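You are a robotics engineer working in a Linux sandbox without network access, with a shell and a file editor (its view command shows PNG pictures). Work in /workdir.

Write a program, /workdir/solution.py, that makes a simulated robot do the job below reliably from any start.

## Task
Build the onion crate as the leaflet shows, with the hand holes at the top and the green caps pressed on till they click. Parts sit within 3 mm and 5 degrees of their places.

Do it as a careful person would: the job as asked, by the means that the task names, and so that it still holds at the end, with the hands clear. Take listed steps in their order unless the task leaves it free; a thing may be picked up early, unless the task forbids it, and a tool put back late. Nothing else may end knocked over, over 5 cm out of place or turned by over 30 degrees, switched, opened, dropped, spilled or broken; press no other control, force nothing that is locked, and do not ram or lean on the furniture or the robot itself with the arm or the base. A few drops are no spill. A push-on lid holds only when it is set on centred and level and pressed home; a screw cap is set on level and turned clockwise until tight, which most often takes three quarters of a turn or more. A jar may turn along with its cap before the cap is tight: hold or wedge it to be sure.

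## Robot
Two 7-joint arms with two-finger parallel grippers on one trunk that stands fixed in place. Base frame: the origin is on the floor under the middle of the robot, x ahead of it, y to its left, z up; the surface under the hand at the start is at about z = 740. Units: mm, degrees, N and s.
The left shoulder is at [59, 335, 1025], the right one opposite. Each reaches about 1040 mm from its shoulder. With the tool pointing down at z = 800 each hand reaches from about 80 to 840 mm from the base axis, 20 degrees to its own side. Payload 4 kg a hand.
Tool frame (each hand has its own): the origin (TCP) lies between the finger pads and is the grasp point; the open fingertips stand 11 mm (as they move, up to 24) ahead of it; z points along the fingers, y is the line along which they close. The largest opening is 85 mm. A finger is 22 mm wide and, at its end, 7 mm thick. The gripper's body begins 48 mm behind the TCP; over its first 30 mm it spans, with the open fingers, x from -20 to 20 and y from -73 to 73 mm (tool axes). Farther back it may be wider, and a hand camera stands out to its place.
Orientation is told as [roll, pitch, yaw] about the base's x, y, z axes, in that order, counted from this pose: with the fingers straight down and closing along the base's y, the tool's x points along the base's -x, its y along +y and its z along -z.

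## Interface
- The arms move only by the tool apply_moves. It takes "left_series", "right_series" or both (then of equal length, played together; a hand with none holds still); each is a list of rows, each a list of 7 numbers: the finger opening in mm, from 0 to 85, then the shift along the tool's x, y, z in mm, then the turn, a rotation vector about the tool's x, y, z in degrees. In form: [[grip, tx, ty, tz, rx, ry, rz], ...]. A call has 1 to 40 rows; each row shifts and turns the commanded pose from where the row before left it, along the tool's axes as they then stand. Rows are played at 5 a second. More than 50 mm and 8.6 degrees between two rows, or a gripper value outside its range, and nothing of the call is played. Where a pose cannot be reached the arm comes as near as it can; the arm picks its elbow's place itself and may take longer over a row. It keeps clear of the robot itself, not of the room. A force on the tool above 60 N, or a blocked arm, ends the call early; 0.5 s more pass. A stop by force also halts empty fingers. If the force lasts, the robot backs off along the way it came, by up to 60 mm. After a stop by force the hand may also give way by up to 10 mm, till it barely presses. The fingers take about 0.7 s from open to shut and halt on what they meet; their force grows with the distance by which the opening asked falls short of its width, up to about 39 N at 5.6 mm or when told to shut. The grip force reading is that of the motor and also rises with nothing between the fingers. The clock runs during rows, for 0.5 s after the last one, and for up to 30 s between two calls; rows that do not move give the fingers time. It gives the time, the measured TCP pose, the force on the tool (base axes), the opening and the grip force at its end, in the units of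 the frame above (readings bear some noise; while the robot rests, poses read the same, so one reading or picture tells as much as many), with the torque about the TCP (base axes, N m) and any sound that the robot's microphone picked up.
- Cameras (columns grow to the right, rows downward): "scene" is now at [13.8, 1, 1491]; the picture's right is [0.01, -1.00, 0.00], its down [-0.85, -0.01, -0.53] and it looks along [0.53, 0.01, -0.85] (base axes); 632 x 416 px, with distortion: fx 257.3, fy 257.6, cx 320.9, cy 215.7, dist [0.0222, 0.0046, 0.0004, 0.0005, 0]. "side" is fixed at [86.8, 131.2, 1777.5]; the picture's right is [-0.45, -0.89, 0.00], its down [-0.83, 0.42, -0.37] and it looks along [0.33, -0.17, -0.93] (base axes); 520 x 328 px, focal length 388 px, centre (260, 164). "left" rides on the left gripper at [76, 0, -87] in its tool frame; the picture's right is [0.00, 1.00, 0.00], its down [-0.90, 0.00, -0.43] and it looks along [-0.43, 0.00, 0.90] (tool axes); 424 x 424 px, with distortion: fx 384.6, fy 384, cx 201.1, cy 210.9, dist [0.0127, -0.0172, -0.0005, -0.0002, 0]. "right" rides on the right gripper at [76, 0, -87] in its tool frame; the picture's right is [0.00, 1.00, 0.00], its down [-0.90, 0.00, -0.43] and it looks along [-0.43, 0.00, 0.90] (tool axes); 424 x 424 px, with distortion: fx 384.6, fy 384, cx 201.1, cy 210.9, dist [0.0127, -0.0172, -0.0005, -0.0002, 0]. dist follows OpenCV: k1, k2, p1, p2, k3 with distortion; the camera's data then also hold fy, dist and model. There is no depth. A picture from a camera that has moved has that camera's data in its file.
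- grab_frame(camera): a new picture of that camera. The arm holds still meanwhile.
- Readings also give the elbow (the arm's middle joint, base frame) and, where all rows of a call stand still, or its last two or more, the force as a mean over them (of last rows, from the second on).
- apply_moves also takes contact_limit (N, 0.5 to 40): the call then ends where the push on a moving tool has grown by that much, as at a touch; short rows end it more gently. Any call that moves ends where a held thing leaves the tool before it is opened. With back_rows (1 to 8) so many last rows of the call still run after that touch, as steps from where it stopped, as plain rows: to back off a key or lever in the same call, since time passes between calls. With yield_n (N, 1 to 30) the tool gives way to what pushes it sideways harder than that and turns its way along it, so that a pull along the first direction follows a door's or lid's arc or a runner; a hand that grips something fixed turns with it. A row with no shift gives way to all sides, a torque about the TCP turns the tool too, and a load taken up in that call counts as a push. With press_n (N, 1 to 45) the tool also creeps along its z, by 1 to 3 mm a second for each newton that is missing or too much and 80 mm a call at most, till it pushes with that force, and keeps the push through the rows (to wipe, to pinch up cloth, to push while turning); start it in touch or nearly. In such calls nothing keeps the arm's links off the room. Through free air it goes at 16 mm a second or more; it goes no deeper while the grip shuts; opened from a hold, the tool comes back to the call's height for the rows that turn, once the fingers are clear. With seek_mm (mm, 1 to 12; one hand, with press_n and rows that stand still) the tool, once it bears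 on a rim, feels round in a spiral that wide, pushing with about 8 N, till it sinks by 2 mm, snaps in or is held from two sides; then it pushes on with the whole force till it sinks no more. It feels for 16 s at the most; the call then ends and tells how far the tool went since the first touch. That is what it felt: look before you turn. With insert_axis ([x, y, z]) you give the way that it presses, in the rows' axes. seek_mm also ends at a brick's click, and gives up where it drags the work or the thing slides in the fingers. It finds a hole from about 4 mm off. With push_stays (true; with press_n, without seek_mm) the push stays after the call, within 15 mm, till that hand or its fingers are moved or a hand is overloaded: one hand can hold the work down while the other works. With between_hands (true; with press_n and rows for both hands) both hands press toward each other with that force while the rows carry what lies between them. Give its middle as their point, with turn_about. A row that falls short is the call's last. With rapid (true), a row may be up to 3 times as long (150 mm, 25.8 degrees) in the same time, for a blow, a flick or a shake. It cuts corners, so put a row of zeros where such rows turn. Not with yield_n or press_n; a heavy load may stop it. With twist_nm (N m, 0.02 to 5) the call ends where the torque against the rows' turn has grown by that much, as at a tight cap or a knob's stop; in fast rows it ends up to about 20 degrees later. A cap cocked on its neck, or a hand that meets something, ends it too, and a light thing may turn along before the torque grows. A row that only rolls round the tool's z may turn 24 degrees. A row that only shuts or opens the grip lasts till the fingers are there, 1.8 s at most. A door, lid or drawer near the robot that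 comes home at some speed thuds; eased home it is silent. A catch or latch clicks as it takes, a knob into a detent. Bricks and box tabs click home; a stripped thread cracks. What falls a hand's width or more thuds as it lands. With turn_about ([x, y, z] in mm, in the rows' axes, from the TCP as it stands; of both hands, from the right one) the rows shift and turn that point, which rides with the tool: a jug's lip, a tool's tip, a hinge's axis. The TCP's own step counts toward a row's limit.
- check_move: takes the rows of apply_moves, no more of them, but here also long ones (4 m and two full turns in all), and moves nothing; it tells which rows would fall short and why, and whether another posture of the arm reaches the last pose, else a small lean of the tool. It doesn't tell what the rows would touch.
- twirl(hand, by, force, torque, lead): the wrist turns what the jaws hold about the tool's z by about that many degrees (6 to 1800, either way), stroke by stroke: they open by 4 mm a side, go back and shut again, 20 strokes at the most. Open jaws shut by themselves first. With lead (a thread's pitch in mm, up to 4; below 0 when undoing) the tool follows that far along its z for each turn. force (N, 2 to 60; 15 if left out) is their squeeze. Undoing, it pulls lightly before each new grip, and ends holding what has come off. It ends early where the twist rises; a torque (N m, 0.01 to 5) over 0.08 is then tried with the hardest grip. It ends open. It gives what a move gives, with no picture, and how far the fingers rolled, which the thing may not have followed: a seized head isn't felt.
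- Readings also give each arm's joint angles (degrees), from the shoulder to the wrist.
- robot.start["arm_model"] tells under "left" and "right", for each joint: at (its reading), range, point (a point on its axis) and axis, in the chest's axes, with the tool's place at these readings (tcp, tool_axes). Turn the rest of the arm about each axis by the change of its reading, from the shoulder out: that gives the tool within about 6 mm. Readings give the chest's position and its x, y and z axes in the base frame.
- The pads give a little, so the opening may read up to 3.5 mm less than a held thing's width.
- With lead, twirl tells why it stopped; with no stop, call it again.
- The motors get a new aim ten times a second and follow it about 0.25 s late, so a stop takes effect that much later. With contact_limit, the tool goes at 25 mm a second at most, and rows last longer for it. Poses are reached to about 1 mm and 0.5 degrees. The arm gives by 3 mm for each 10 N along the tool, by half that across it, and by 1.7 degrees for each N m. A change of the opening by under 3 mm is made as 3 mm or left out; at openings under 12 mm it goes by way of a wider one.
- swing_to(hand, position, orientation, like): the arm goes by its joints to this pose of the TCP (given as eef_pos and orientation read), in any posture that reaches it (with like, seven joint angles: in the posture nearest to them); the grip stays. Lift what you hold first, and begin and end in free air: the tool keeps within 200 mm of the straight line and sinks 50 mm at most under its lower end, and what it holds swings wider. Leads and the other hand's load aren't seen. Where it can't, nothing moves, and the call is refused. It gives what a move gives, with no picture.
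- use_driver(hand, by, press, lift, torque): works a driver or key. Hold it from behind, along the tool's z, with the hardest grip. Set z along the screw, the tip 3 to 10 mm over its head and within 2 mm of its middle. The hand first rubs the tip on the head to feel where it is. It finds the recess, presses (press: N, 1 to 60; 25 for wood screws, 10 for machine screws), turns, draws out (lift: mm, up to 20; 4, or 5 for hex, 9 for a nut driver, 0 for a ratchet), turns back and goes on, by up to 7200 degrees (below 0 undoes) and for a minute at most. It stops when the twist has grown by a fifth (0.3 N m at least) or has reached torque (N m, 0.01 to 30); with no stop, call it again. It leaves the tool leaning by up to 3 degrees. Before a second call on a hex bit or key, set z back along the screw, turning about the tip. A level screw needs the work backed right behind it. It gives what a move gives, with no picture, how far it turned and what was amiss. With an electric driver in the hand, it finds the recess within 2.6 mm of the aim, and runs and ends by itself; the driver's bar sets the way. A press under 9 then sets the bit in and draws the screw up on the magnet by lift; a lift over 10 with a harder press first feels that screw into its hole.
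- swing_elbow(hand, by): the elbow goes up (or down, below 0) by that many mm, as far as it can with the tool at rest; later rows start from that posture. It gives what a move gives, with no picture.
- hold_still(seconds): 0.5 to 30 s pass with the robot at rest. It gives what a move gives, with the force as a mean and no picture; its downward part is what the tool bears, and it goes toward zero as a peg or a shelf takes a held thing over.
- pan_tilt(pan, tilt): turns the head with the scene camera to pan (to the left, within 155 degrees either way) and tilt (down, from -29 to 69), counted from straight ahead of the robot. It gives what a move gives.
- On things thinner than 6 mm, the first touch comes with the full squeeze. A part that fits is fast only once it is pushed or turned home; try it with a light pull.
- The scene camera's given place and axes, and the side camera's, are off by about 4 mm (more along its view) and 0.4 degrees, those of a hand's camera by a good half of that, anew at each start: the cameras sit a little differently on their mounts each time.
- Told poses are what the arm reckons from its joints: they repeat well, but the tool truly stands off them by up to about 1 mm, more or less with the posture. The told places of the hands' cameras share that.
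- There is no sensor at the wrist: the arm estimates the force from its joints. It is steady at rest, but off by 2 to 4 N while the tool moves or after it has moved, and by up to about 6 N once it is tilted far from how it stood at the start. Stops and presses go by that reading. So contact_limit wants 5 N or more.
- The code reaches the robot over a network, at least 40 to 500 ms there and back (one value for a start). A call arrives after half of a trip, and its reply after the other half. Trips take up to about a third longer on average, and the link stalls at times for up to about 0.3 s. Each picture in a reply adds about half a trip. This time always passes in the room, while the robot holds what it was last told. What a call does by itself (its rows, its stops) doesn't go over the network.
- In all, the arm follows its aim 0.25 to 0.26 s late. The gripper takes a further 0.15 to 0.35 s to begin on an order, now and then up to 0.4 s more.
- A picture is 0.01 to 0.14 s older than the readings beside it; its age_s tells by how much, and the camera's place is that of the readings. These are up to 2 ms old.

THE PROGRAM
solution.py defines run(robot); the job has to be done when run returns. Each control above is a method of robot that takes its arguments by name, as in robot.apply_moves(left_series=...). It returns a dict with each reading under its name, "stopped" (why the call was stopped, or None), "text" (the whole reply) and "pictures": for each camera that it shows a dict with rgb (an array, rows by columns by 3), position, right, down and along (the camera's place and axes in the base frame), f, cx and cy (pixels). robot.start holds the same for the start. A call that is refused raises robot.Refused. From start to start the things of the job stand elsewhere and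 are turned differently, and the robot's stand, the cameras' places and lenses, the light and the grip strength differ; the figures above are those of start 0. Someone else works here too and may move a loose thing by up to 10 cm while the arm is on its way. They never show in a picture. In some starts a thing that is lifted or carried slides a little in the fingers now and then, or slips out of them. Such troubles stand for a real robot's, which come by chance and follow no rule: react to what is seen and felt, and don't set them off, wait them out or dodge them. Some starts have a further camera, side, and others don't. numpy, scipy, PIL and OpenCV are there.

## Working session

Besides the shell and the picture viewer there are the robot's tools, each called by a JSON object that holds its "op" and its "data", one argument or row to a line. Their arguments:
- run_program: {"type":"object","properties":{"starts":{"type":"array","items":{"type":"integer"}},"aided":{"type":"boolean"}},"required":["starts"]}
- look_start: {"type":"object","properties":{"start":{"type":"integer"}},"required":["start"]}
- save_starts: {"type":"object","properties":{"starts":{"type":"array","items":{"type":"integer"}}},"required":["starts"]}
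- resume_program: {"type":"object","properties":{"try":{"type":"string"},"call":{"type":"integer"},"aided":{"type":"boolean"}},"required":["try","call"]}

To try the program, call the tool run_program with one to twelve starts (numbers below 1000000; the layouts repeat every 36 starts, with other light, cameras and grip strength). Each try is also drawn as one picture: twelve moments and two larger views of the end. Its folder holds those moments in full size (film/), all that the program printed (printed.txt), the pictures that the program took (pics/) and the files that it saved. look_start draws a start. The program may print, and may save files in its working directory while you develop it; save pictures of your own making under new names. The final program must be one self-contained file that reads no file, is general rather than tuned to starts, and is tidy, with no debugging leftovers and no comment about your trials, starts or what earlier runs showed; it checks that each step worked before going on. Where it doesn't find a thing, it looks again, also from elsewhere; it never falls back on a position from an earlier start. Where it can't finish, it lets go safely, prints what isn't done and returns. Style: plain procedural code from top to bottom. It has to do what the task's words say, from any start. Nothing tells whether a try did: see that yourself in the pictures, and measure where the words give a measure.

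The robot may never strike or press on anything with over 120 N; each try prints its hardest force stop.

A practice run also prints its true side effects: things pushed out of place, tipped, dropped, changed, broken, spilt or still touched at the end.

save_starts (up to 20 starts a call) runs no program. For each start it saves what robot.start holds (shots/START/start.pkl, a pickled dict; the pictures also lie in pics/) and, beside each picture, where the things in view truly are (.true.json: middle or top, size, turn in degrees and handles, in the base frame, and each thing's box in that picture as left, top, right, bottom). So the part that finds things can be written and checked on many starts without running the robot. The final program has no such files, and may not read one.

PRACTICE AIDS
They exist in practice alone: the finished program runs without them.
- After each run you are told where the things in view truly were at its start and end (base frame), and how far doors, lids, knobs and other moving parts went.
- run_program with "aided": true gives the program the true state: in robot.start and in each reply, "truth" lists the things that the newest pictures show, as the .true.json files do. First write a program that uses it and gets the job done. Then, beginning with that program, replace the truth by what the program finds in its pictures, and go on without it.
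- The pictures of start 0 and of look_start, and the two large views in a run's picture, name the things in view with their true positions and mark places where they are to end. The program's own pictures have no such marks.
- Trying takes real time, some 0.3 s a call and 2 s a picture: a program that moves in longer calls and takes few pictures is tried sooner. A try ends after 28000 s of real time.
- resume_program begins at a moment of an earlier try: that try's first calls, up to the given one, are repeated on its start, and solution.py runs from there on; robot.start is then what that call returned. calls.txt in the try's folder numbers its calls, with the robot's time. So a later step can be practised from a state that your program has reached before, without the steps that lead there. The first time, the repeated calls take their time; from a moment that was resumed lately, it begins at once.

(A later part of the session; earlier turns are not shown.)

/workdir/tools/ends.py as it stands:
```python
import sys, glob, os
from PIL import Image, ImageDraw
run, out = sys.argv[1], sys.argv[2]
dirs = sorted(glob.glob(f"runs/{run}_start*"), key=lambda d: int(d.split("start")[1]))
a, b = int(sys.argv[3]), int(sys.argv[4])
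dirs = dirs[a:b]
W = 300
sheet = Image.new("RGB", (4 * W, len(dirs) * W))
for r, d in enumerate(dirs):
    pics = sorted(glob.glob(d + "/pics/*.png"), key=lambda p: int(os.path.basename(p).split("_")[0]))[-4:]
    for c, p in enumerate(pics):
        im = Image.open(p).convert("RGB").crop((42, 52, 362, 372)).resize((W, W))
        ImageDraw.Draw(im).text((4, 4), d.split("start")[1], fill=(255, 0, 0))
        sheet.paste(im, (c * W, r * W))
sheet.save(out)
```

{"op": "run_program", "data": {
  "starts": [132,133,134,135,136,137,138,139,140,141,142,143],
  "aided": false
}}

```text
start 132: the program ran to its end; ended at 1177 s after 746 calls; force stops 0; side effects: none; picture: runs/036_start132/film.png
truly, at the start (base frame, mm): bottom board middle [590.0, 84.0, 749.0], turned -91.0 degrees; slat middle [410.0, 370.0, 765.0], turned -90.0 degrees; slat middle [448.0, 370.0, 765.0], turned -90.0 degrees; slat middle [486.0, 370.0, 765.0], turned -90.0 degrees; slat middle [524.0, 370.0, 765.0], turned -90.0 degrees; slat middle [562.0, 370.0, 765.0], turned -90.0 degrees; slat middle [600.0, 370.0, 765.0], turned -90.0 degrees; top rail middle [632.0, 370.0, 761.0], turned -90.0 degrees; top rail middle [680.0, 370.0, 761.0], turned -90.0 degrees; corner post middle [513.0, -112.0, 820.0], turned -93.0 degrees; corner post middle [510.0, -176.0, 820.0], turned -93.0 degrees; corner post middle [506.0, -240.0, 820.0], turned -93.0 degrees; corner post middle [503.0, -304.0, 820.0], turned -93.0 degrees; end board middle [588.0, -212.0, 799.0], turned -93.0 degrees; end board middle [653.0, -216.0, 799.0], turned -93.0 degrees; ball cap middle [424.0, -73.0, 759.0], turned -57.0 degrees
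truly, at the end (base frame, mm): bottom board middle [520.0, 89.0, 749.0], turned -95.0 degrees; slat middle [456.0, 95.0, 843.0], turned 85.0 degrees; slat middle [585.0, 84.0, 809.0], turned 85.0 degrees; slat middle [456.0, 95.0, 809.0], turned 85.0 degrees; slat middle [585.0, 84.0, 775.0], turned 85.0 degrees; slat middle [456.0, 95.0, 775.0], turned -95.0 degrees; slat middle [585.0, 84.0, 843.0], turned 85.0 degrees; top rail middle [456.0, 95.0, 866.0], turned 85.0 degrees; top rail middle [585.0, 84.0, 866.0], turned 86.0 degrees; corner post middle [576.0, -21.0, 812.0], turned 85.0 degrees; corner post middle [594.0, 188.0, 812.0], turned 175.0 degrees; corner post middle [464.0, 199.0, 812.0], turned -95.0 degrees; corner post middle [447.0, -10.0, 812.0], turned -5.0 degrees; end board middle [512.0, -16.0, 809.0], turned 175.0 degrees; end board middle [530.0, 194.0, 809.0], turned 176.0 degrees; ball cap middle [594.0, 188.0, 883.0], turned -159.0 degrees
Setback: the cap is not where it was
The crate is built.

start 133: the program ran to its end; ended at 1064 s after 705 calls; force stops 0; side effects: none; picture: runs/036_start133/film.png
truly, at the start (base frame, mm): bottom board middle [489.0, 29.0, 749.0], turned -85.0 degrees; slat middle [310.0, 320.0, 765.0], turned -90.0 degrees; slat middle [348.0, 320.0, 765.0], turned -90.0 degrees; slat middle [386.0, 320.0, 765.0], turned -90.0 degrees; slat middle [424.0, 320.0, 765.0], turned -90.0 degrees; slat middle [462.0, 320.0, 765.0], turned -90.0 degrees; slat middle [500.0, 320.0, 765.0], turned -90.0 degrees; top rail middle [532.0, 320.0, 761.0], turned -90.0 degrees; top rail middle [580.0, 320.0, 761.0], turned -90.0 degrees; corner post middle [410.0, -164.0, 820.0], turned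 -90.0 degrees; corner post middle [410.0, -228.0, 820.0], turned -90.0 degrees; corner post middle [410.0, -292.0, 820.0], turned -90.0 degrees; corner post middle [410.0, -356.0, 820.0], turned -90.0 degrees; end board middle [490.0, -260.0, 799.0], turned -90.0 degrees; end board middle [555.0, -260.0, 799.0], turned -90.0 degrees; ball cap middle [358.0, -90.0, 752.0], turned 60.0 degrees
truly, at the end (base frame, mm): bottom board middle [489.0, 29.0, 749.0], turned -85.0 degrees; slat middle [424.0, 24.0, 843.0], turned -85.0 degrees; slat middle [554.0, 35.0, 809.0], turned -85.0 degrees; slat middle [424.0, 24.0, 809.0], turned -85.0 degrees; slat middle [554.0, 35.0, 775.0], turned 95.0 degrees; slat middle [424.0, 23.0, 775.0], turned 95.0 degrees; slat middle [554.0, 35.0, 843.0], turned -85.0 degrees; top rail middle [554.0, 34.0, 866.0], turned -85.0 degrees; top rail middle [424.0, 24.0, 866.0], turned -85.0 degrees; corner post middle [433.0, -82.0, 812.0], turned 4.0 degrees; corner post middle [563.0, -70.0, 812.0], turned 95.0 degrees; corner post middle [415.0, 128.0, 812.0], turned -85.0 degrees; corner post middle [545.0, 139.0, 812.0], turned -175.0 degrees; end board middle [498.0, -76.0, 809.0], turned 5.0 degrees; end board middle [480.0, 134.0, 809.0], turned -175.0 degrees; ball cap middle [415.0, 128.0, 883.0], turned -128.0 degrees
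The crate is built.

start 134: the program ran to its end; ended at 1047 s after 670 calls; force stops 0; side effects: none; picture: runs/036_start134/film.png
truly, at the start (base frame, mm): bottom board middle [582.0, 34.0, 749.0], turned -89.0 degrees; slat middle [410.0, 320.0, 765.0], turned -90.0 degrees; slat middle [448.0, 320.0, 765.0], turned -90.0 degrees; slat middle [486.0, 320.0, 765.0], turned -90.0 degrees; slat middle [524.0, 320.0, 765.0], turned -90.0 degrees; slat middle [562.0, 320.0, 765.0], turned -90.0 degrees; slat middle [600.0, 320.0, 765.0], turned -90.0 degrees; top rail middle [632.0, 320.0, 761.0], turned -90.0 degrees; top rail middle [680.0, 320.0, 761.0], turned -90.0 degrees; corner post middle [510.0, -164.0, 820.0], turned -90.0 degrees; corner post middle [510.0, -228.0, 820.0], turned -90.0 degrees; corner post middle [510.0, -292.0, 820.0], turned -90.0 degrees; corner post middle [510.0, -356.0, 820.0], turned -90.0 degrees; end board middle [590.0, -260.0, 799.0], turned -90.0 degrees; end board middle [655.0, -260.0, 799.0], turned -90.0 degrees; ball cap middle [456.0, -108.0, 751.0], turned 94.0 degrees
truly, at the end (base frame, mm): bottom board middle [581.0, 34.0, 749.0], turned -89.0 degrees; slat middle [517.0, 33.0, 843.0], turned 91.0 degrees; slat middle [647.0, 36.0, 809.0], turned 91.0 degrees; slat middle [517.0, 33.0, 809.0], turned -89.0 degrees; slat middle [647.0, 36.0, 775.0], turned 91.0 degrees; slat middle [516.0, 33.0, 775.0], turned -89.0 degrees; slat middle [646.0, 36.0, 843.0], turned 91.0 degrees; top rail middle [516.0, 34.0, 866.0], turned -89.0 degrees; top rail middle [647.0, 36.0, 866.0], turned 91.0 degrees; corner post middle [649.0, -69.0, 812.0], turned 91.0 degrees; corner post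 middle [519.0, -72.0, 812.0], turned 1.0 degrees; corner post middle [644.0, 141.0, 812.0], turned -179.0 degrees; corner post middle [514.0, 138.0, 812.0], turned -88.0 degrees; end board middle [583.0, -71.0, 809.0], turned 2.0 degrees; end board middle [580.0, 139.0, 809.0], turned 1.0 degrees; ball cap middle [514.0, 138.0, 883.0], turned 21.0 degrees
The crate is built.

start 135: the program ran to its end; ended at 1279 s after 721 calls; force stops 0; side effects: none; picture: runs/036_start135/film.png
truly, at the start (base frame, mm): bottom board middle [490.0, 28.0, 749.0], turned -94.0 degrees; slat middle [310.0, 320.0, 765.0], turned -90.0 degrees; slat middle [348.0, 320.0, 765.0], turned -90.0 degrees; slat middle [386.0, 320.0, 765.0], turned -90.0 degrees; slat middle [424.0, 320.0, 765.0], turned -90.0 degrees; slat middle [462.0, 320.0, 765.0], turned -90.0 degrees; slat middle [500.0, 320.0, 765.0], turned -90.0 degrees; top rail middle [532.0, 320.0, 761.0], turned -90.0 degrees; top rail middle [580.0, 320.0, 761.0], turned -90.0 degrees; corner post middle [410.0, -164.0, 820.0], turned -90.0 degrees; corner post middle [410.0, -228.0, 820.0], turned -90.0 degrees; corner post middle [410.0, -292.0, 820.0], turned -90.0 degrees; corner post middle [410.0, -356.0, 820.0], turned -90.0 degrees; end board middle [490.0, -260.0, 799.0], turned -90.0 degrees; end board middle [555.0, -260.0, 799.0], turned -90.0 degrees; ball cap middle [461.0, -162.0, 759.0], turned -43.0 degrees
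truly, at the end (base frame, mm): bottom board middle [490.0, 28.0, 749.0], turned -94.0 degrees; slat middle [426.0, 32.0, 843.0], turned -94.0 degrees; slat middle [556.0, 23.0, 809.0], turned 86.0 degrees; slat middle [426.0, 33.0, 809.0], turned 86.0 degrees; slat middle [555.0, 23.0, 775.0], turned 86.0 degrees; slat middle [426.0, 32.0, 775.0], turned 86.0 degrees; slat middle [556.0, 23.0, 843.0], turned 86.0 degrees; top rail middle [426.0, 32.0, 866.0], turned -94.0 degrees; top rail middle [556.0, 23.0, 866.0], turned 86.0 degrees; corner post middle [548.0, -82.0, 812.0], turned 85.0 degrees; corner post middle [433.0, 137.0, 812.0], turned -95.0 degrees; corner post middle [418.0, -72.0, 812.0], turned -5.0 degrees; corner post middle [563.0, 128.0, 812.0], turned 176.0 degrees; end board middle [483.0, -77.0, 809.0], turned 176.0 degrees; end board middle [499.0, 132.0, 809.0], turned 176.0 degrees; ball cap middle [433.0, 137.0, 883.0], turned -144.0 degrees
The crate is built.

start 136: the program ran to its end; ended at 1150 s after 690 calls; force stops 0; side effects: none; picture: runs/036_start136/film.png
truly, at the start (base frame, mm): bottom board middle [624.0, 35.0, 749.0], turned -87.0 degrees; slat middle [460.0, 320.0, 765.0], turned -90.0 degrees; slat middle [498.0, 320.0, 765.0], turned -90.0 degrees; slat middle [536.0, 320.0, 765.0], turned -90.0 degrees; slat middle [574.0, 320.0, 765.0], turned -90.0 degrees; slat middle [612.0, 320.0, 765.0], turned -90.0 degrees; slat middle [650.0, 320.0, 765.0], turned -90.0 degrees; top rail middle [682.0, 320.0, 761.0], turned -90.0 degrees; top rail middle [730.0, 320.0, 761.0], turned -90.0 degrees; corner post middle [545.0, -170.0, 820.0], turned -87.0 degrees; corner post middle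 [549.0, -233.0, 820.0], turned -87.0 degrees; corner post middle [552.0, -297.0, 820.0], turned -87.0 degrees; corner post middle [556.0, -361.0, 820.0], turned -87.0 degrees; end board middle [630.0, -261.0, 799.0], turned -87.0 degrees; end board middle [695.0, -257.0, 799.0], turned -87.0 degrees; ball cap middle [433.0, -135.0, 759.0], turned -55.0 degrees
truly, at the end (base frame, mm): bottom board middle [574.0, 30.0, 749.0], turned -90.0 degrees; slat middle [640.0, 30.0, 809.0], turned 90.0 degrees; slat middle [510.0, 31.0, 843.0], turned -90.0 degrees; slat middle [510.0, 31.0, 809.0], turned -90.0 degrees; slat middle [640.0, 30.0, 775.0], turned -90.0 degrees; slat middle [509.0, 31.0, 775.0], turned -90.0 degrees; slat middle [639.0, 30.0, 843.0], turned -90.0 degrees; top rail middle [510.0, 31.0, 866.0], turned -90.0 degrees; top rail middle [640.0, 30.0, 866.0], turned -90.0 degrees; corner post middle [509.0, -74.0, 812.0], turned -1.0 degrees; corner post middle [639.0, -75.0, 812.0], turned 90.0 degrees; corner post middle [640.0, 135.0, 812.0], turned 180.0 degrees; corner post middle [510.0, 136.0, 812.0], turned -90.0 degrees; end board middle [574.0, -75.0, 809.0], turned 0.0 degrees; end board middle [575.0, 135.0, 809.0], turned 180.0 degrees; ball cap middle [640.0, 135.0, 883.0], turned 8.0 degrees
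The crate is built.

start 137: the program ran to its end; ended at 1416 s after 738 calls; force stops 0; side effects: none; picture: runs/036_start137/film.png
truly, at the start (base frame, mm): bottom board middle [541.0, 40.0, 749.0], turned -83.0 degrees; slat middle [362.0, 341.0, 765.0], turned -89.0 degrees; slat middle [400.0, 342.0, 765.0], turned -89.0 degrees; slat middle [438.0, 343.0, 765.0], turned -89.0 degrees; slat middle [476.0, 344.0, 765.0], turned -89.0 degrees; slat middle [514.0, 344.0, 765.0], turned -89.0 degrees; slat middle [552.0, 345.0, 765.0], turned -89.0 degrees; top rail middle [584.0, 346.0, 761.0], turned -89.0 degrees; top rail middle [632.0, 347.0, 761.0], turned -89.0 degrees; corner post middle [440.0, -175.0, 820.0], turned -85.0 degrees; corner post middle [446.0, -239.0, 820.0], turned -85.0 degrees; corner post middle [451.0, -302.0, 820.0], turned -85.0 degrees; corner post middle [456.0, -366.0, 820.0], turned -85.0 degrees; end board middle [528.0, -264.0, 799.0], turned -85.0 degrees; end board middle [593.0, -259.0, 799.0], turned -85.0 degrees; ball cap middle [419.0, -135.0, 759.0], turned -50.0 degrees
truly, at the end (base frame, mm): bottom board middle [540.0, 40.0, 749.0], turned -83.0 degrees; slat middle [476.0, 33.0, 843.0], turned -84.0 degrees; slat middle [605.0, 48.0, 809.0], turned 96.0 degrees; slat middle [476.0, 33.0, 809.0], turned 96.0 degrees; slat middle [605.0, 48.0, 775.0], turned 97.0 degrees; slat middle [476.0, 33.0, 775.0], turned -83.0 degrees; slat middle [605.0, 47.0, 843.0], turned 97.0 degrees; top rail middle [605.0, 47.0, 866.0], turned 97.0 degrees; top rail middle [476.0, 33.0, 866.0], turned -84.0 degrees; corner post middle [488.0, -72.0, 812.0], turned 6.0 degrees; corner post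 middle [617.0, -57.0, 812.0], turned 96.0 degrees; corner post middle [464.0, 137.0, 812.0], turned -83.0 degrees; corner post middle [593.0, 152.0, 812.0], turned -173.0 degrees; end board middle [552.0, -64.0, 809.0], turned 6.0 degrees; end board middle [529.0, 145.0, 809.0], turned -174.0 degrees; ball cap middle [593.0, 152.0, 883.0], turned -126.0 degrees
Setback: the cap is not where it was
Setback: the cap slipped from the fingers
The crate is built.

start 138: the program ran to its end; ended at 990 s after 621 calls; force stops 0; side effects: none; picture: runs/036_start138/film.png
truly, at the start (base frame, mm): bottom board middle [430.0, 111.0, 749.0], turned 170.0 degrees; slat middle [260.0, 370.0, 765.0], turned -90.0 degrees; slat middle [298.0, 370.0, 765.0], turned -90.0 degrees; slat middle [336.0, 370.0, 765.0], turned -90.0 degrees; slat middle [374.0, 370.0, 765.0], turned -90.0 degrees; slat middle [412.0, 370.0, 765.0], turned -90.0 degrees; slat middle [450.0, 370.0, 765.0], turned -90.0 degrees; top rail middle [482.0, 370.0, 761.0], turned -90.0 degrees; top rail middle [530.0, 370.0, 761.0], turned -90.0 degrees; corner post middle [352.0, -116.0, 820.0], turned -94.0 degrees; corner post middle [347.0, -180.0, 820.0], turned -94.0 degrees; corner post middle [342.0, -243.0, 820.0], turned -94.0 degrees; corner post middle [337.0, -307.0, 820.0], turned -94.0 degrees; end board middle [424.0, -218.0, 799.0], turned -94.0 degrees; end board middle [489.0, -223.0, 799.0], turned -94.0 degrees; ball cap middle [264.0, -75.0, 759.0], turned 2.0 degrees
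truly, at the end (base frame, mm): bottom board middle [430.0, 111.0, 749.0], turned 171.0 degrees; slat middle [419.0, 47.0, 843.0], turned -9.0 degrees; slat middle [442.0, 176.0, 843.0], turned -9.0 degrees; slat middle [441.0, 176.0, 809.0], turned -9.0 degrees; slat middle [419.0, 47.0, 775.0], turned 171.0 degrees; slat middle [442.0, 176.0, 775.0], turned -9.0 degrees; slat middle [419.0, 47.0, 809.0], turned -9.0 degrees; top rail middle [419.0, 47.0, 866.0], turned -9.0 degrees; top rail middle [441.0, 175.0, 866.0], turned -10.0 degrees; corner post middle [316.0, 64.0, 812.0], turned -10.0 degrees; corner post middle [337.0, 193.0, 812.0], turned -99.0 degrees; corner post middle [545.0, 158.0, 812.0], turned 170.0 degrees; corner post middle [523.0, 30.0, 812.0], turned 80.0 degrees; end board middle [327.0, 129.0, 809.0], turned 80.0 degrees; end board middle [534.0, 94.0, 809.0], turned -100.0 degrees; ball cap middle [545.0, 158.0, 883.0], turned -163.0 degrees
The crate is built.

start 139: the program ran to its end; ended at 1226 s after 679 calls; force stops 0; side effects: none; picture: runs/036_start139/film.png
truly, at the start (base frame, mm): bottom board middle [557.0, -109.0, 749.0], turned 17.0 degrees; slat middle [410.0, 211.0, 765.0], turned -87.0 degrees; slat middle [448.0, 213.0, 765.0], turned -87.0 degrees; slat middle [486.0, 215.0, 765.0], turned -87.0 degrees; slat middle [524.0, 216.0, 765.0], turned -87.0 degrees; slat middle [562.0, 218.0, 765.0], turned -87.0 degrees; slat middle [600.0, 220.0, 765.0], turned -87.0 degrees; top rail middle [632.0, 221.0, 761.0], turned -87.0 degrees; top rail middle [680.0, 223.0, 761.0], turned -87.0 degrees; corner post middle [497.0, -287.0, 820.0], turned -89.0 degrees; corner post middle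 [498.0, -351.0, 820.0], turned -89.0 degrees; corner post middle [498.0, -415.0, 820.0], turned -89.0 degrees; corner post middle [499.0, -479.0, 820.0], turned -89.0 degrees; end board middle [578.0, -382.0, 799.0], turned -89.0 degrees; end board middle [643.0, -381.0, 799.0], turned -89.0 degrees; ball cap middle [448.0, -295.0, 759.0], turned -38.0 degrees
truly, at the end (base frame, mm): bottom board middle [527.0, -59.0, 749.0], turned 12.0 degrees; slat middle [514.0, 4.0, 843.0], turned -168.0 degrees; slat middle [541.0, -123.0, 809.0], turned -168.0 degrees; slat middle [514.0, 4.0, 809.0], turned -168.0 degrees; slat middle [541.0, -123.0, 775.0], turned 12.0 degrees; slat middle [514.0, 4.0, 775.0], turned -168.0 degrees; slat middle [540.0, -123.0, 843.0], turned -168.0 degrees; top rail middle [513.0, 4.0, 866.0], turned -168.0 degrees; top rail middle [540.0, -123.0, 866.0], turned 12.0 degrees; corner post middle [438.0, -145.0, 812.0], turned 12.0 degrees; corner post middle [411.0, -17.0, 812.0], turned -79.0 degrees; corner post middle [616.0, 26.0, 812.0], turned -168.0 degrees; corner post middle [643.0, -101.0, 812.0], turned 102.0 degrees; end board middle [630.0, -38.0, 809.0], turned 102.0 degrees; end board middle [424.0, -81.0, 809.0], turned -78.0 degrees; ball cap middle [616.0, 26.0, 883.0], turned 144.0 degrees
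The crate is built.

start 140: the program ran to its end; ended at 1087 s after 737 calls; force stops 0; side effects: none; picture: runs/036_start140/film.png
truly, at the start (base frame, mm): bottom board middle [503.0, 29.0, 749.0], turned -86.0 degrees; slat middle [310.0, 320.0, 765.0], turned -90.0 degrees; slat middle [348.0, 320.0, 765.0], turned -90.0 degrees; slat middle [386.0, 320.0, 765.0], turned -90.0 degrees; slat middle [424.0, 320.0, 765.0], turned -90.0 degrees; slat middle [462.0, 320.0, 765.0], turned -90.0 degrees; slat middle [500.0, 320.0, 765.0], turned -90.0 degrees; top rail middle [532.0, 320.0, 761.0], turned -90.0 degrees; top rail middle [580.0, 320.0, 761.0], turned -90.0 degrees; corner post middle [398.0, -169.0, 820.0], turned -92.0 degrees; corner post middle [395.0, -232.0, 820.0], turned -92.0 degrees; corner post middle [392.0, -296.0, 820.0], turned -92.0 degrees; corner post middle [390.0, -360.0, 820.0], turned -92.0 degrees; end board middle [474.0, -268.0, 799.0], turned -92.0 degrees; end board middle [539.0, -270.0, 799.0], turned -92.0 degrees; ball cap middle [294.0, -190.0, 759.0], turned -92.0 degrees
truly, at the end (base frame, mm): bottom board middle [503.0, 29.0, 749.0], turned -86.0 degrees; slat middle [568.0, 34.0, 843.0], turned 94.0 degrees; slat middle [568.0, 34.0, 809.0], turned -86.0 degrees; slat middle [438.0, 25.0, 809.0], turned -86.0 degrees; slat middle [568.0, 34.0, 775.0], turned 94.0 degrees; slat middle [438.0, 24.0, 775.0], turned 94.0 degrees; slat middle [438.0, 25.0, 843.0], turned -86.0 degrees; top rail middle [568.0, 34.0, 866.0], turned 94.0 degrees; top rail middle [438.0, 25.0, 866.0], turned -86.0 degrees; corner post middle [576.0, -71.0, 812.0], turned 94.0 degrees; corner post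 middle [446.0, -80.0, 812.0], turned 4.0 degrees; corner post middle [560.0, 139.0, 812.0], turned -176.0 degrees; corner post middle [431.0, 130.0, 812.0], turned -86.0 degrees; end board middle [496.0, 134.0, 809.0], turned -176.0 degrees; end board middle [511.0, -75.0, 809.0], turned 4.0 degrees; ball cap middle [431.0, 130.0, 883.0], turned 180.0 degrees
Setback: the cap is not where it was
The crate is built.

start 141: the program ran to its end; ended at 1123 s after 642 calls; force stops 0; side effects: none; picture: runs/036_start141/film.png
truly, at the start (base frame, mm): bottom board middle [573.0, 85.0, 749.0], turned -91.0 degrees; slat middle [360.0, 392.0, 765.0], turned -91.0 degrees; slat middle [398.0, 392.0, 765.0], turned -91.0 degrees; slat middle [436.0, 391.0, 765.0], turned -91.0 degrees; slat middle [474.0, 391.0, 765.0], turned -91.0 degrees; slat middle [512.0, 391.0, 765.0], turned -91.0 degrees; slat middle [550.0, 390.0, 765.0], turned -91.0 degrees; top rail middle [582.0, 390.0, 761.0], turned -91.0 degrees; top rail middle [630.0, 390.0, 761.0], turned -91.0 degrees; corner post middle [460.0, -114.0, 820.0], turned -90.0 degrees; corner post middle [460.0, -178.0, 820.0], turned -90.0 degrees; corner post middle [460.0, -242.0, 820.0], turned -90.0 degrees; corner post middle [460.0, -306.0, 820.0], turned -90.0 degrees; end board middle [540.0, -210.0, 799.0], turned -90.0 degrees; end board middle [605.0, -210.0, 799.0], turned -90.0 degrees; ball cap middle [382.0, -86.0, 759.0], turned -130.0 degrees
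truly, at the end (base frame, mm): bottom board middle [539.0, 63.0, 749.0], turned -93.0 degrees; slat middle [474.0, 67.0, 843.0], turned 87.0 degrees; slat middle [604.0, 59.0, 809.0], turned 87.0 degrees; slat middle [474.0, 67.0, 809.0], turned 87.0 degrees; slat middle [604.0, 60.0, 775.0], turned 87.0 degrees; slat middle [474.0, 67.0, 775.0], turned 87.0 degrees; slat middle [604.0, 59.0, 843.0], turned 87.0 degrees; top rail middle [475.0, 67.0, 866.0], turned 87.0 degrees; top rail middle [604.0, 59.0, 866.0], turned 87.0 degrees; corner post middle [598.0, -46.0, 812.0], turned 87.0 degrees; corner post middle [468.0, -38.0, 812.0], turned -4.0 degrees; corner post middle [610.0, 164.0, 812.0], turned 177.0 degrees; corner post middle [480.0, 171.0, 812.0], turned -94.0 degrees; end board middle [534.0, -42.0, 809.0], turned -3.0 degrees; end board middle [546.0, 168.0, 809.0], turned 177.0 degrees; ball cap middle [610.0, 164.0, 883.0], turned 143.0 degrees
The crate is built.

start 142: the program ran to its end; ended at 1163 s after 731 calls; force stops 0; side effects: none; picture: runs/036_start142/film.png
truly, at the start (base frame, mm): bottom board middle [656.0, 44.0, 749.0], turned -80.0 degrees; slat middle [462.0, 344.0, 765.0], turned -89.0 degrees; slat middle [500.0, 344.0, 765.0], turned -89.0 degrees; slat middle [538.0, 345.0, 765.0], turned -89.0 degrees; slat middle [576.0, 345.0, 765.0], turned -89.0 degrees; slat middle [614.0, 346.0, 765.0], turned -89.0 degrees; slat middle [652.0, 347.0, 765.0], turned -89.0 degrees; top rail middle [684.0, 347.0, 761.0], turned -89.0 degrees; top rail middle [732.0, 348.0, 761.0], turned -89.0 degrees; corner post middle [548.0, -159.0, 820.0], turned -88.0 degrees; corner post middle [551.0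, -223.0, 820.0], turned -88.0 degrees; corner post middle [553.0, -286.0, 820.0], turned -88.0 degrees; corner post middle [556.0, -350.0, 820.0], turned -88.0 degrees; end board middle [632.0, -251.0, 799.0], turned -88.0 degrees; end board middle [697.0, -249.0, 799.0], turned -88.0 degrees; ball cap middle [609.0, -136.0, 759.0], turned 47.0 degrees
truly, at the end (base frame, mm): bottom board middle [577.0, 40.0, 749.0], turned -85.0 degrees; slat middle [642.0, 46.0, 809.0], turned 95.0 degrees; slat middle [642.0, 46.0, 775.0], turned 95.0 degrees; slat middle [512.0, 35.0, 843.0], turned -85.0 degrees; slat middle [512.0, 35.0, 809.0], turned -85.0 degrees; slat middle [512.0, 34.0, 775.0], turned 95.0 degrees; slat middle [642.0, 46.0, 843.0], turned 95.0 degrees; top rail middle [512.0, 34.0, 866.0], turned -85.0 degrees; top rail middle [641.0, 46.0, 866.0], turned -85.0 degrees; corner post middle [521.0, -71.0, 812.0], turned 5.0 degrees; corner post middle [651.0, -59.0, 812.0], turned 95.0 degrees; corner post middle [633.0, 150.0, 812.0], turned -175.0 degrees; corner post middle [503.0, 139.0, 812.0], turned -85.0 degrees; end board middle [586.0, -65.0, 809.0], turned 5.0 degrees; end board middle [568.0, 145.0, 809.0], turned -175.0 degrees; ball cap middle [651.0, -59.0, 883.0], turned -66.0 degrees
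The crate is built.

start 143: the program ran to its end; ended at 1064 s after 660 calls; force stops 0; side effects: none; picture: runs/036_start143/film.png
truly, at the start (base frame, mm): bottom board middle [626.0, 126.0, 749.0], turned -12.0 degrees; slat middle [462.0, 413.0, 765.0], turned -89.0 degrees; slat middle [500.0, 413.0, 765.0], turned -89.0 degrees; slat middle [538.0, 414.0, 765.0], turned -89.0 degrees; slat middle [576.0, 414.0, 765.0], turned -89.0 degrees; slat middle [614.0, 415.0, 765.0], turned -89.0 degrees; slat middle [652.0, 415.0, 765.0], turned -89.0 degrees; top rail middle [684.0, 416.0, 761.0], turned -89.0 degrees; top rail middle [732.0, 416.0, 761.0], turned -89.0 degrees; corner post middle [559.0, -57.0, 820.0], turned -90.0 degrees; corner post middle [558.0, -121.0, 820.0], turned -90.0 degrees; corner post middle [558.0, -185.0, 820.0], turned -90.0 degrees; corner post middle [558.0, -249.0, 820.0], turned -90.0 degrees; end board middle [638.0, -154.0, 799.0], turned -90.0 degrees; end board middle [703.0, -154.0, 799.0], turned -90.0 degrees; ball cap middle [520.0, -16.0, 759.0], turned -24.0 degrees
truly, at the end (base frame, mm): bottom board middle [578.0, 107.0, 749.0], turned -12.0 degrees; slat middle [591.0, 170.0, 843.0], turned -12.0 degrees; slat middle [564.0, 44.0, 775.0], turned -12.0 degrees; slat middle [592.0, 170.0, 809.0], turned -12.0 degrees; slat middle [565.0, 43.0, 809.0], turned -12.0 degrees; slat middle [592.0, 170.0, 775.0], turned 168.0 degrees; slat middle [565.0, 43.0, 843.0], turned -12.0 degrees; top rail middle [592.0, 171.0, 866.0], turned -12.0 degrees; top rail middle [565.0, 44.0, 866.0], turned -12.0 degrees; corner post middle [489.0, 193.0, 812.0], turned -103.0 degrees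; corner post middle [695.0, 148.0, 812.0], turned 169.0 degrees; corner post middle [667.0, 21.0, 812.0], turned 78.0 degrees; corner post middle [462.0, 66.0, 812.0], turned -12.0 degrees; end board middle [476.0, 130.0, 809.0], turned -102.0 degrees; end board middle [681.0, 84.0, 809.0], turned -103.0 degrees; ball cap middle [695.0, 148.0, 883.0], turned -93.0 degrees
The crate is built.
```

```bash
cd /workdir && cmp solution.py solution_final_v10.py && echo same; python3 tools/ends.py 036 view/e036a.png 0 4; python3 tools/ends.py 036 view/e036b.png 4 8; python3 tools/ends.py 036 view/e036c.png 8 12; ls -la view/e036*
```

```text
same
-rw-r--r-- 1 agent agent 2049854 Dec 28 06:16 view/e036a.png
-rw-r--r-- 1 agent agent 1902115 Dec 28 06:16 view/e036b.png
-rw-r--r-- 1 agent agent 1961276 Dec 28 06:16 view/e036c.png
```

View /workdir/view/e036a.png

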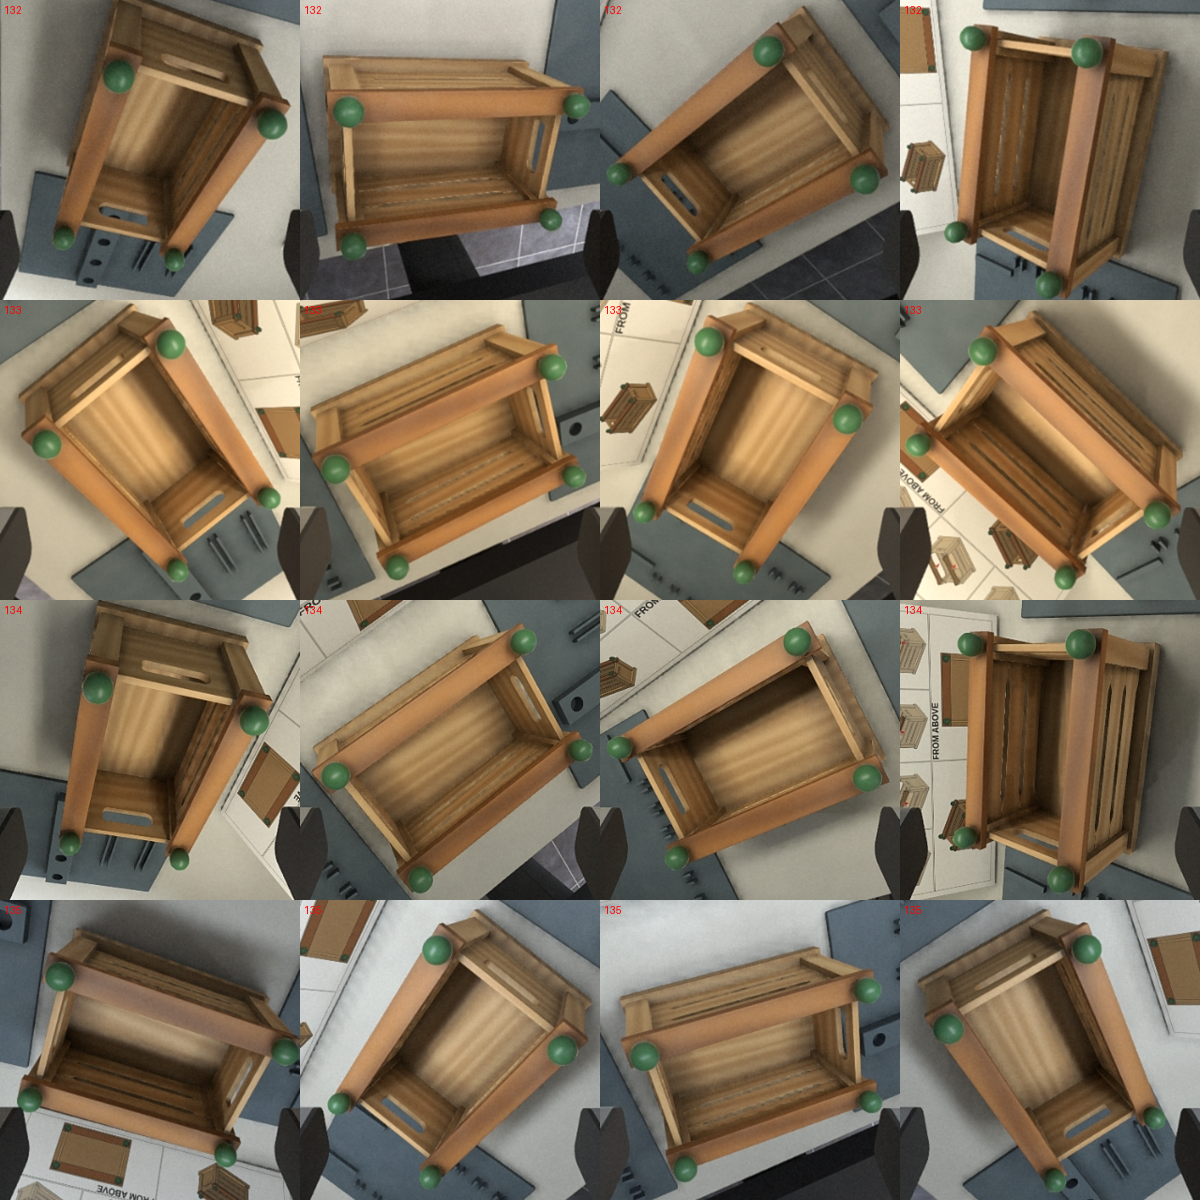

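View /workdir/view/e036b.png

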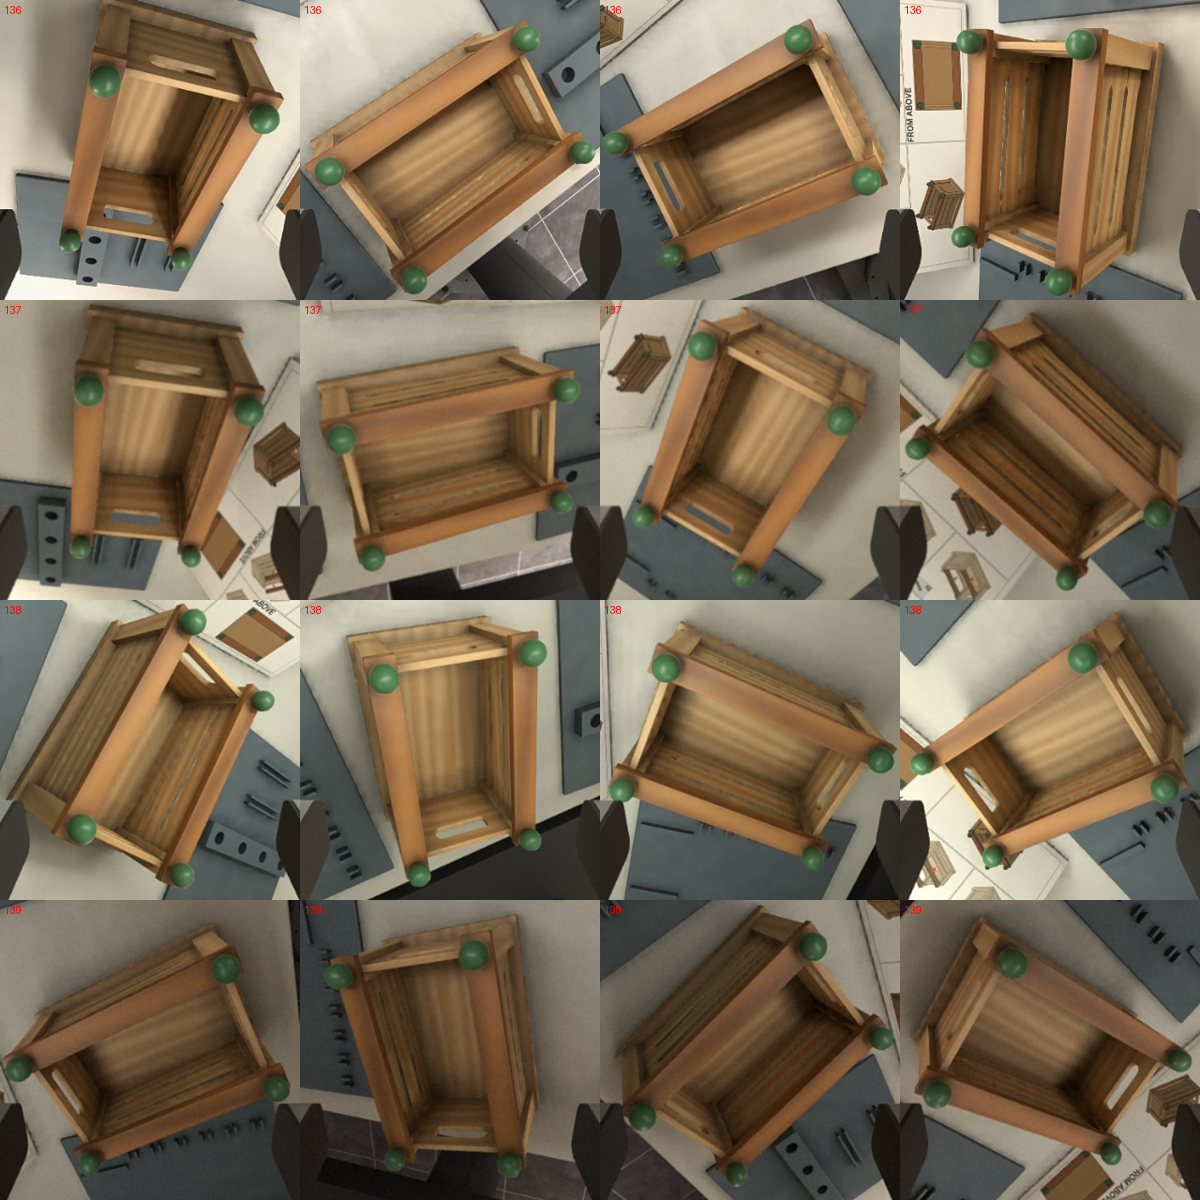

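View /workdir/view/e036c.png

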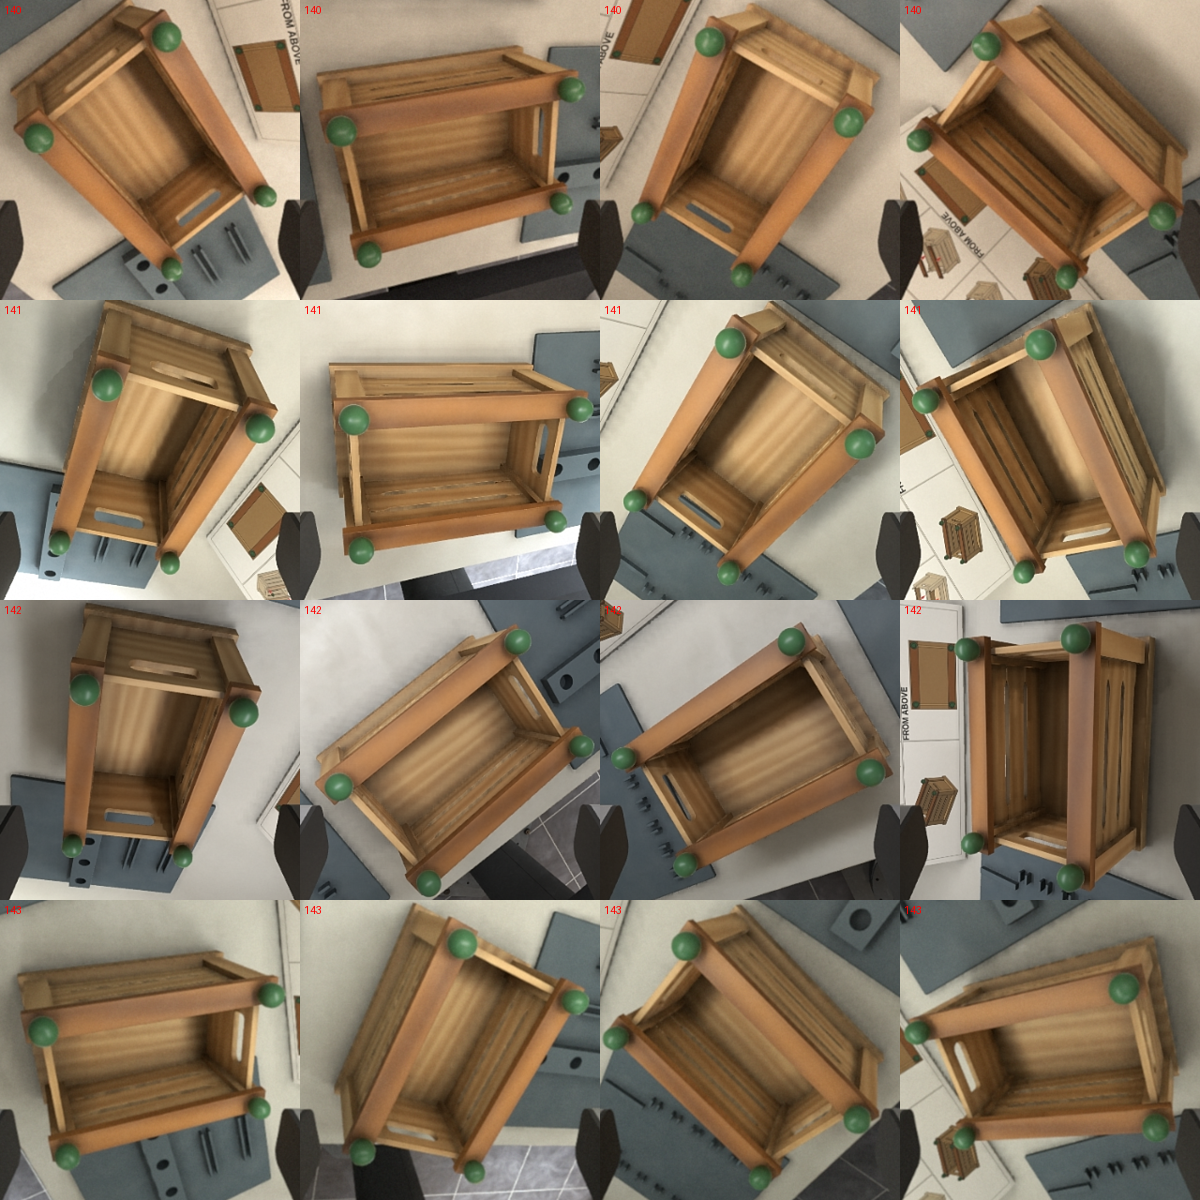

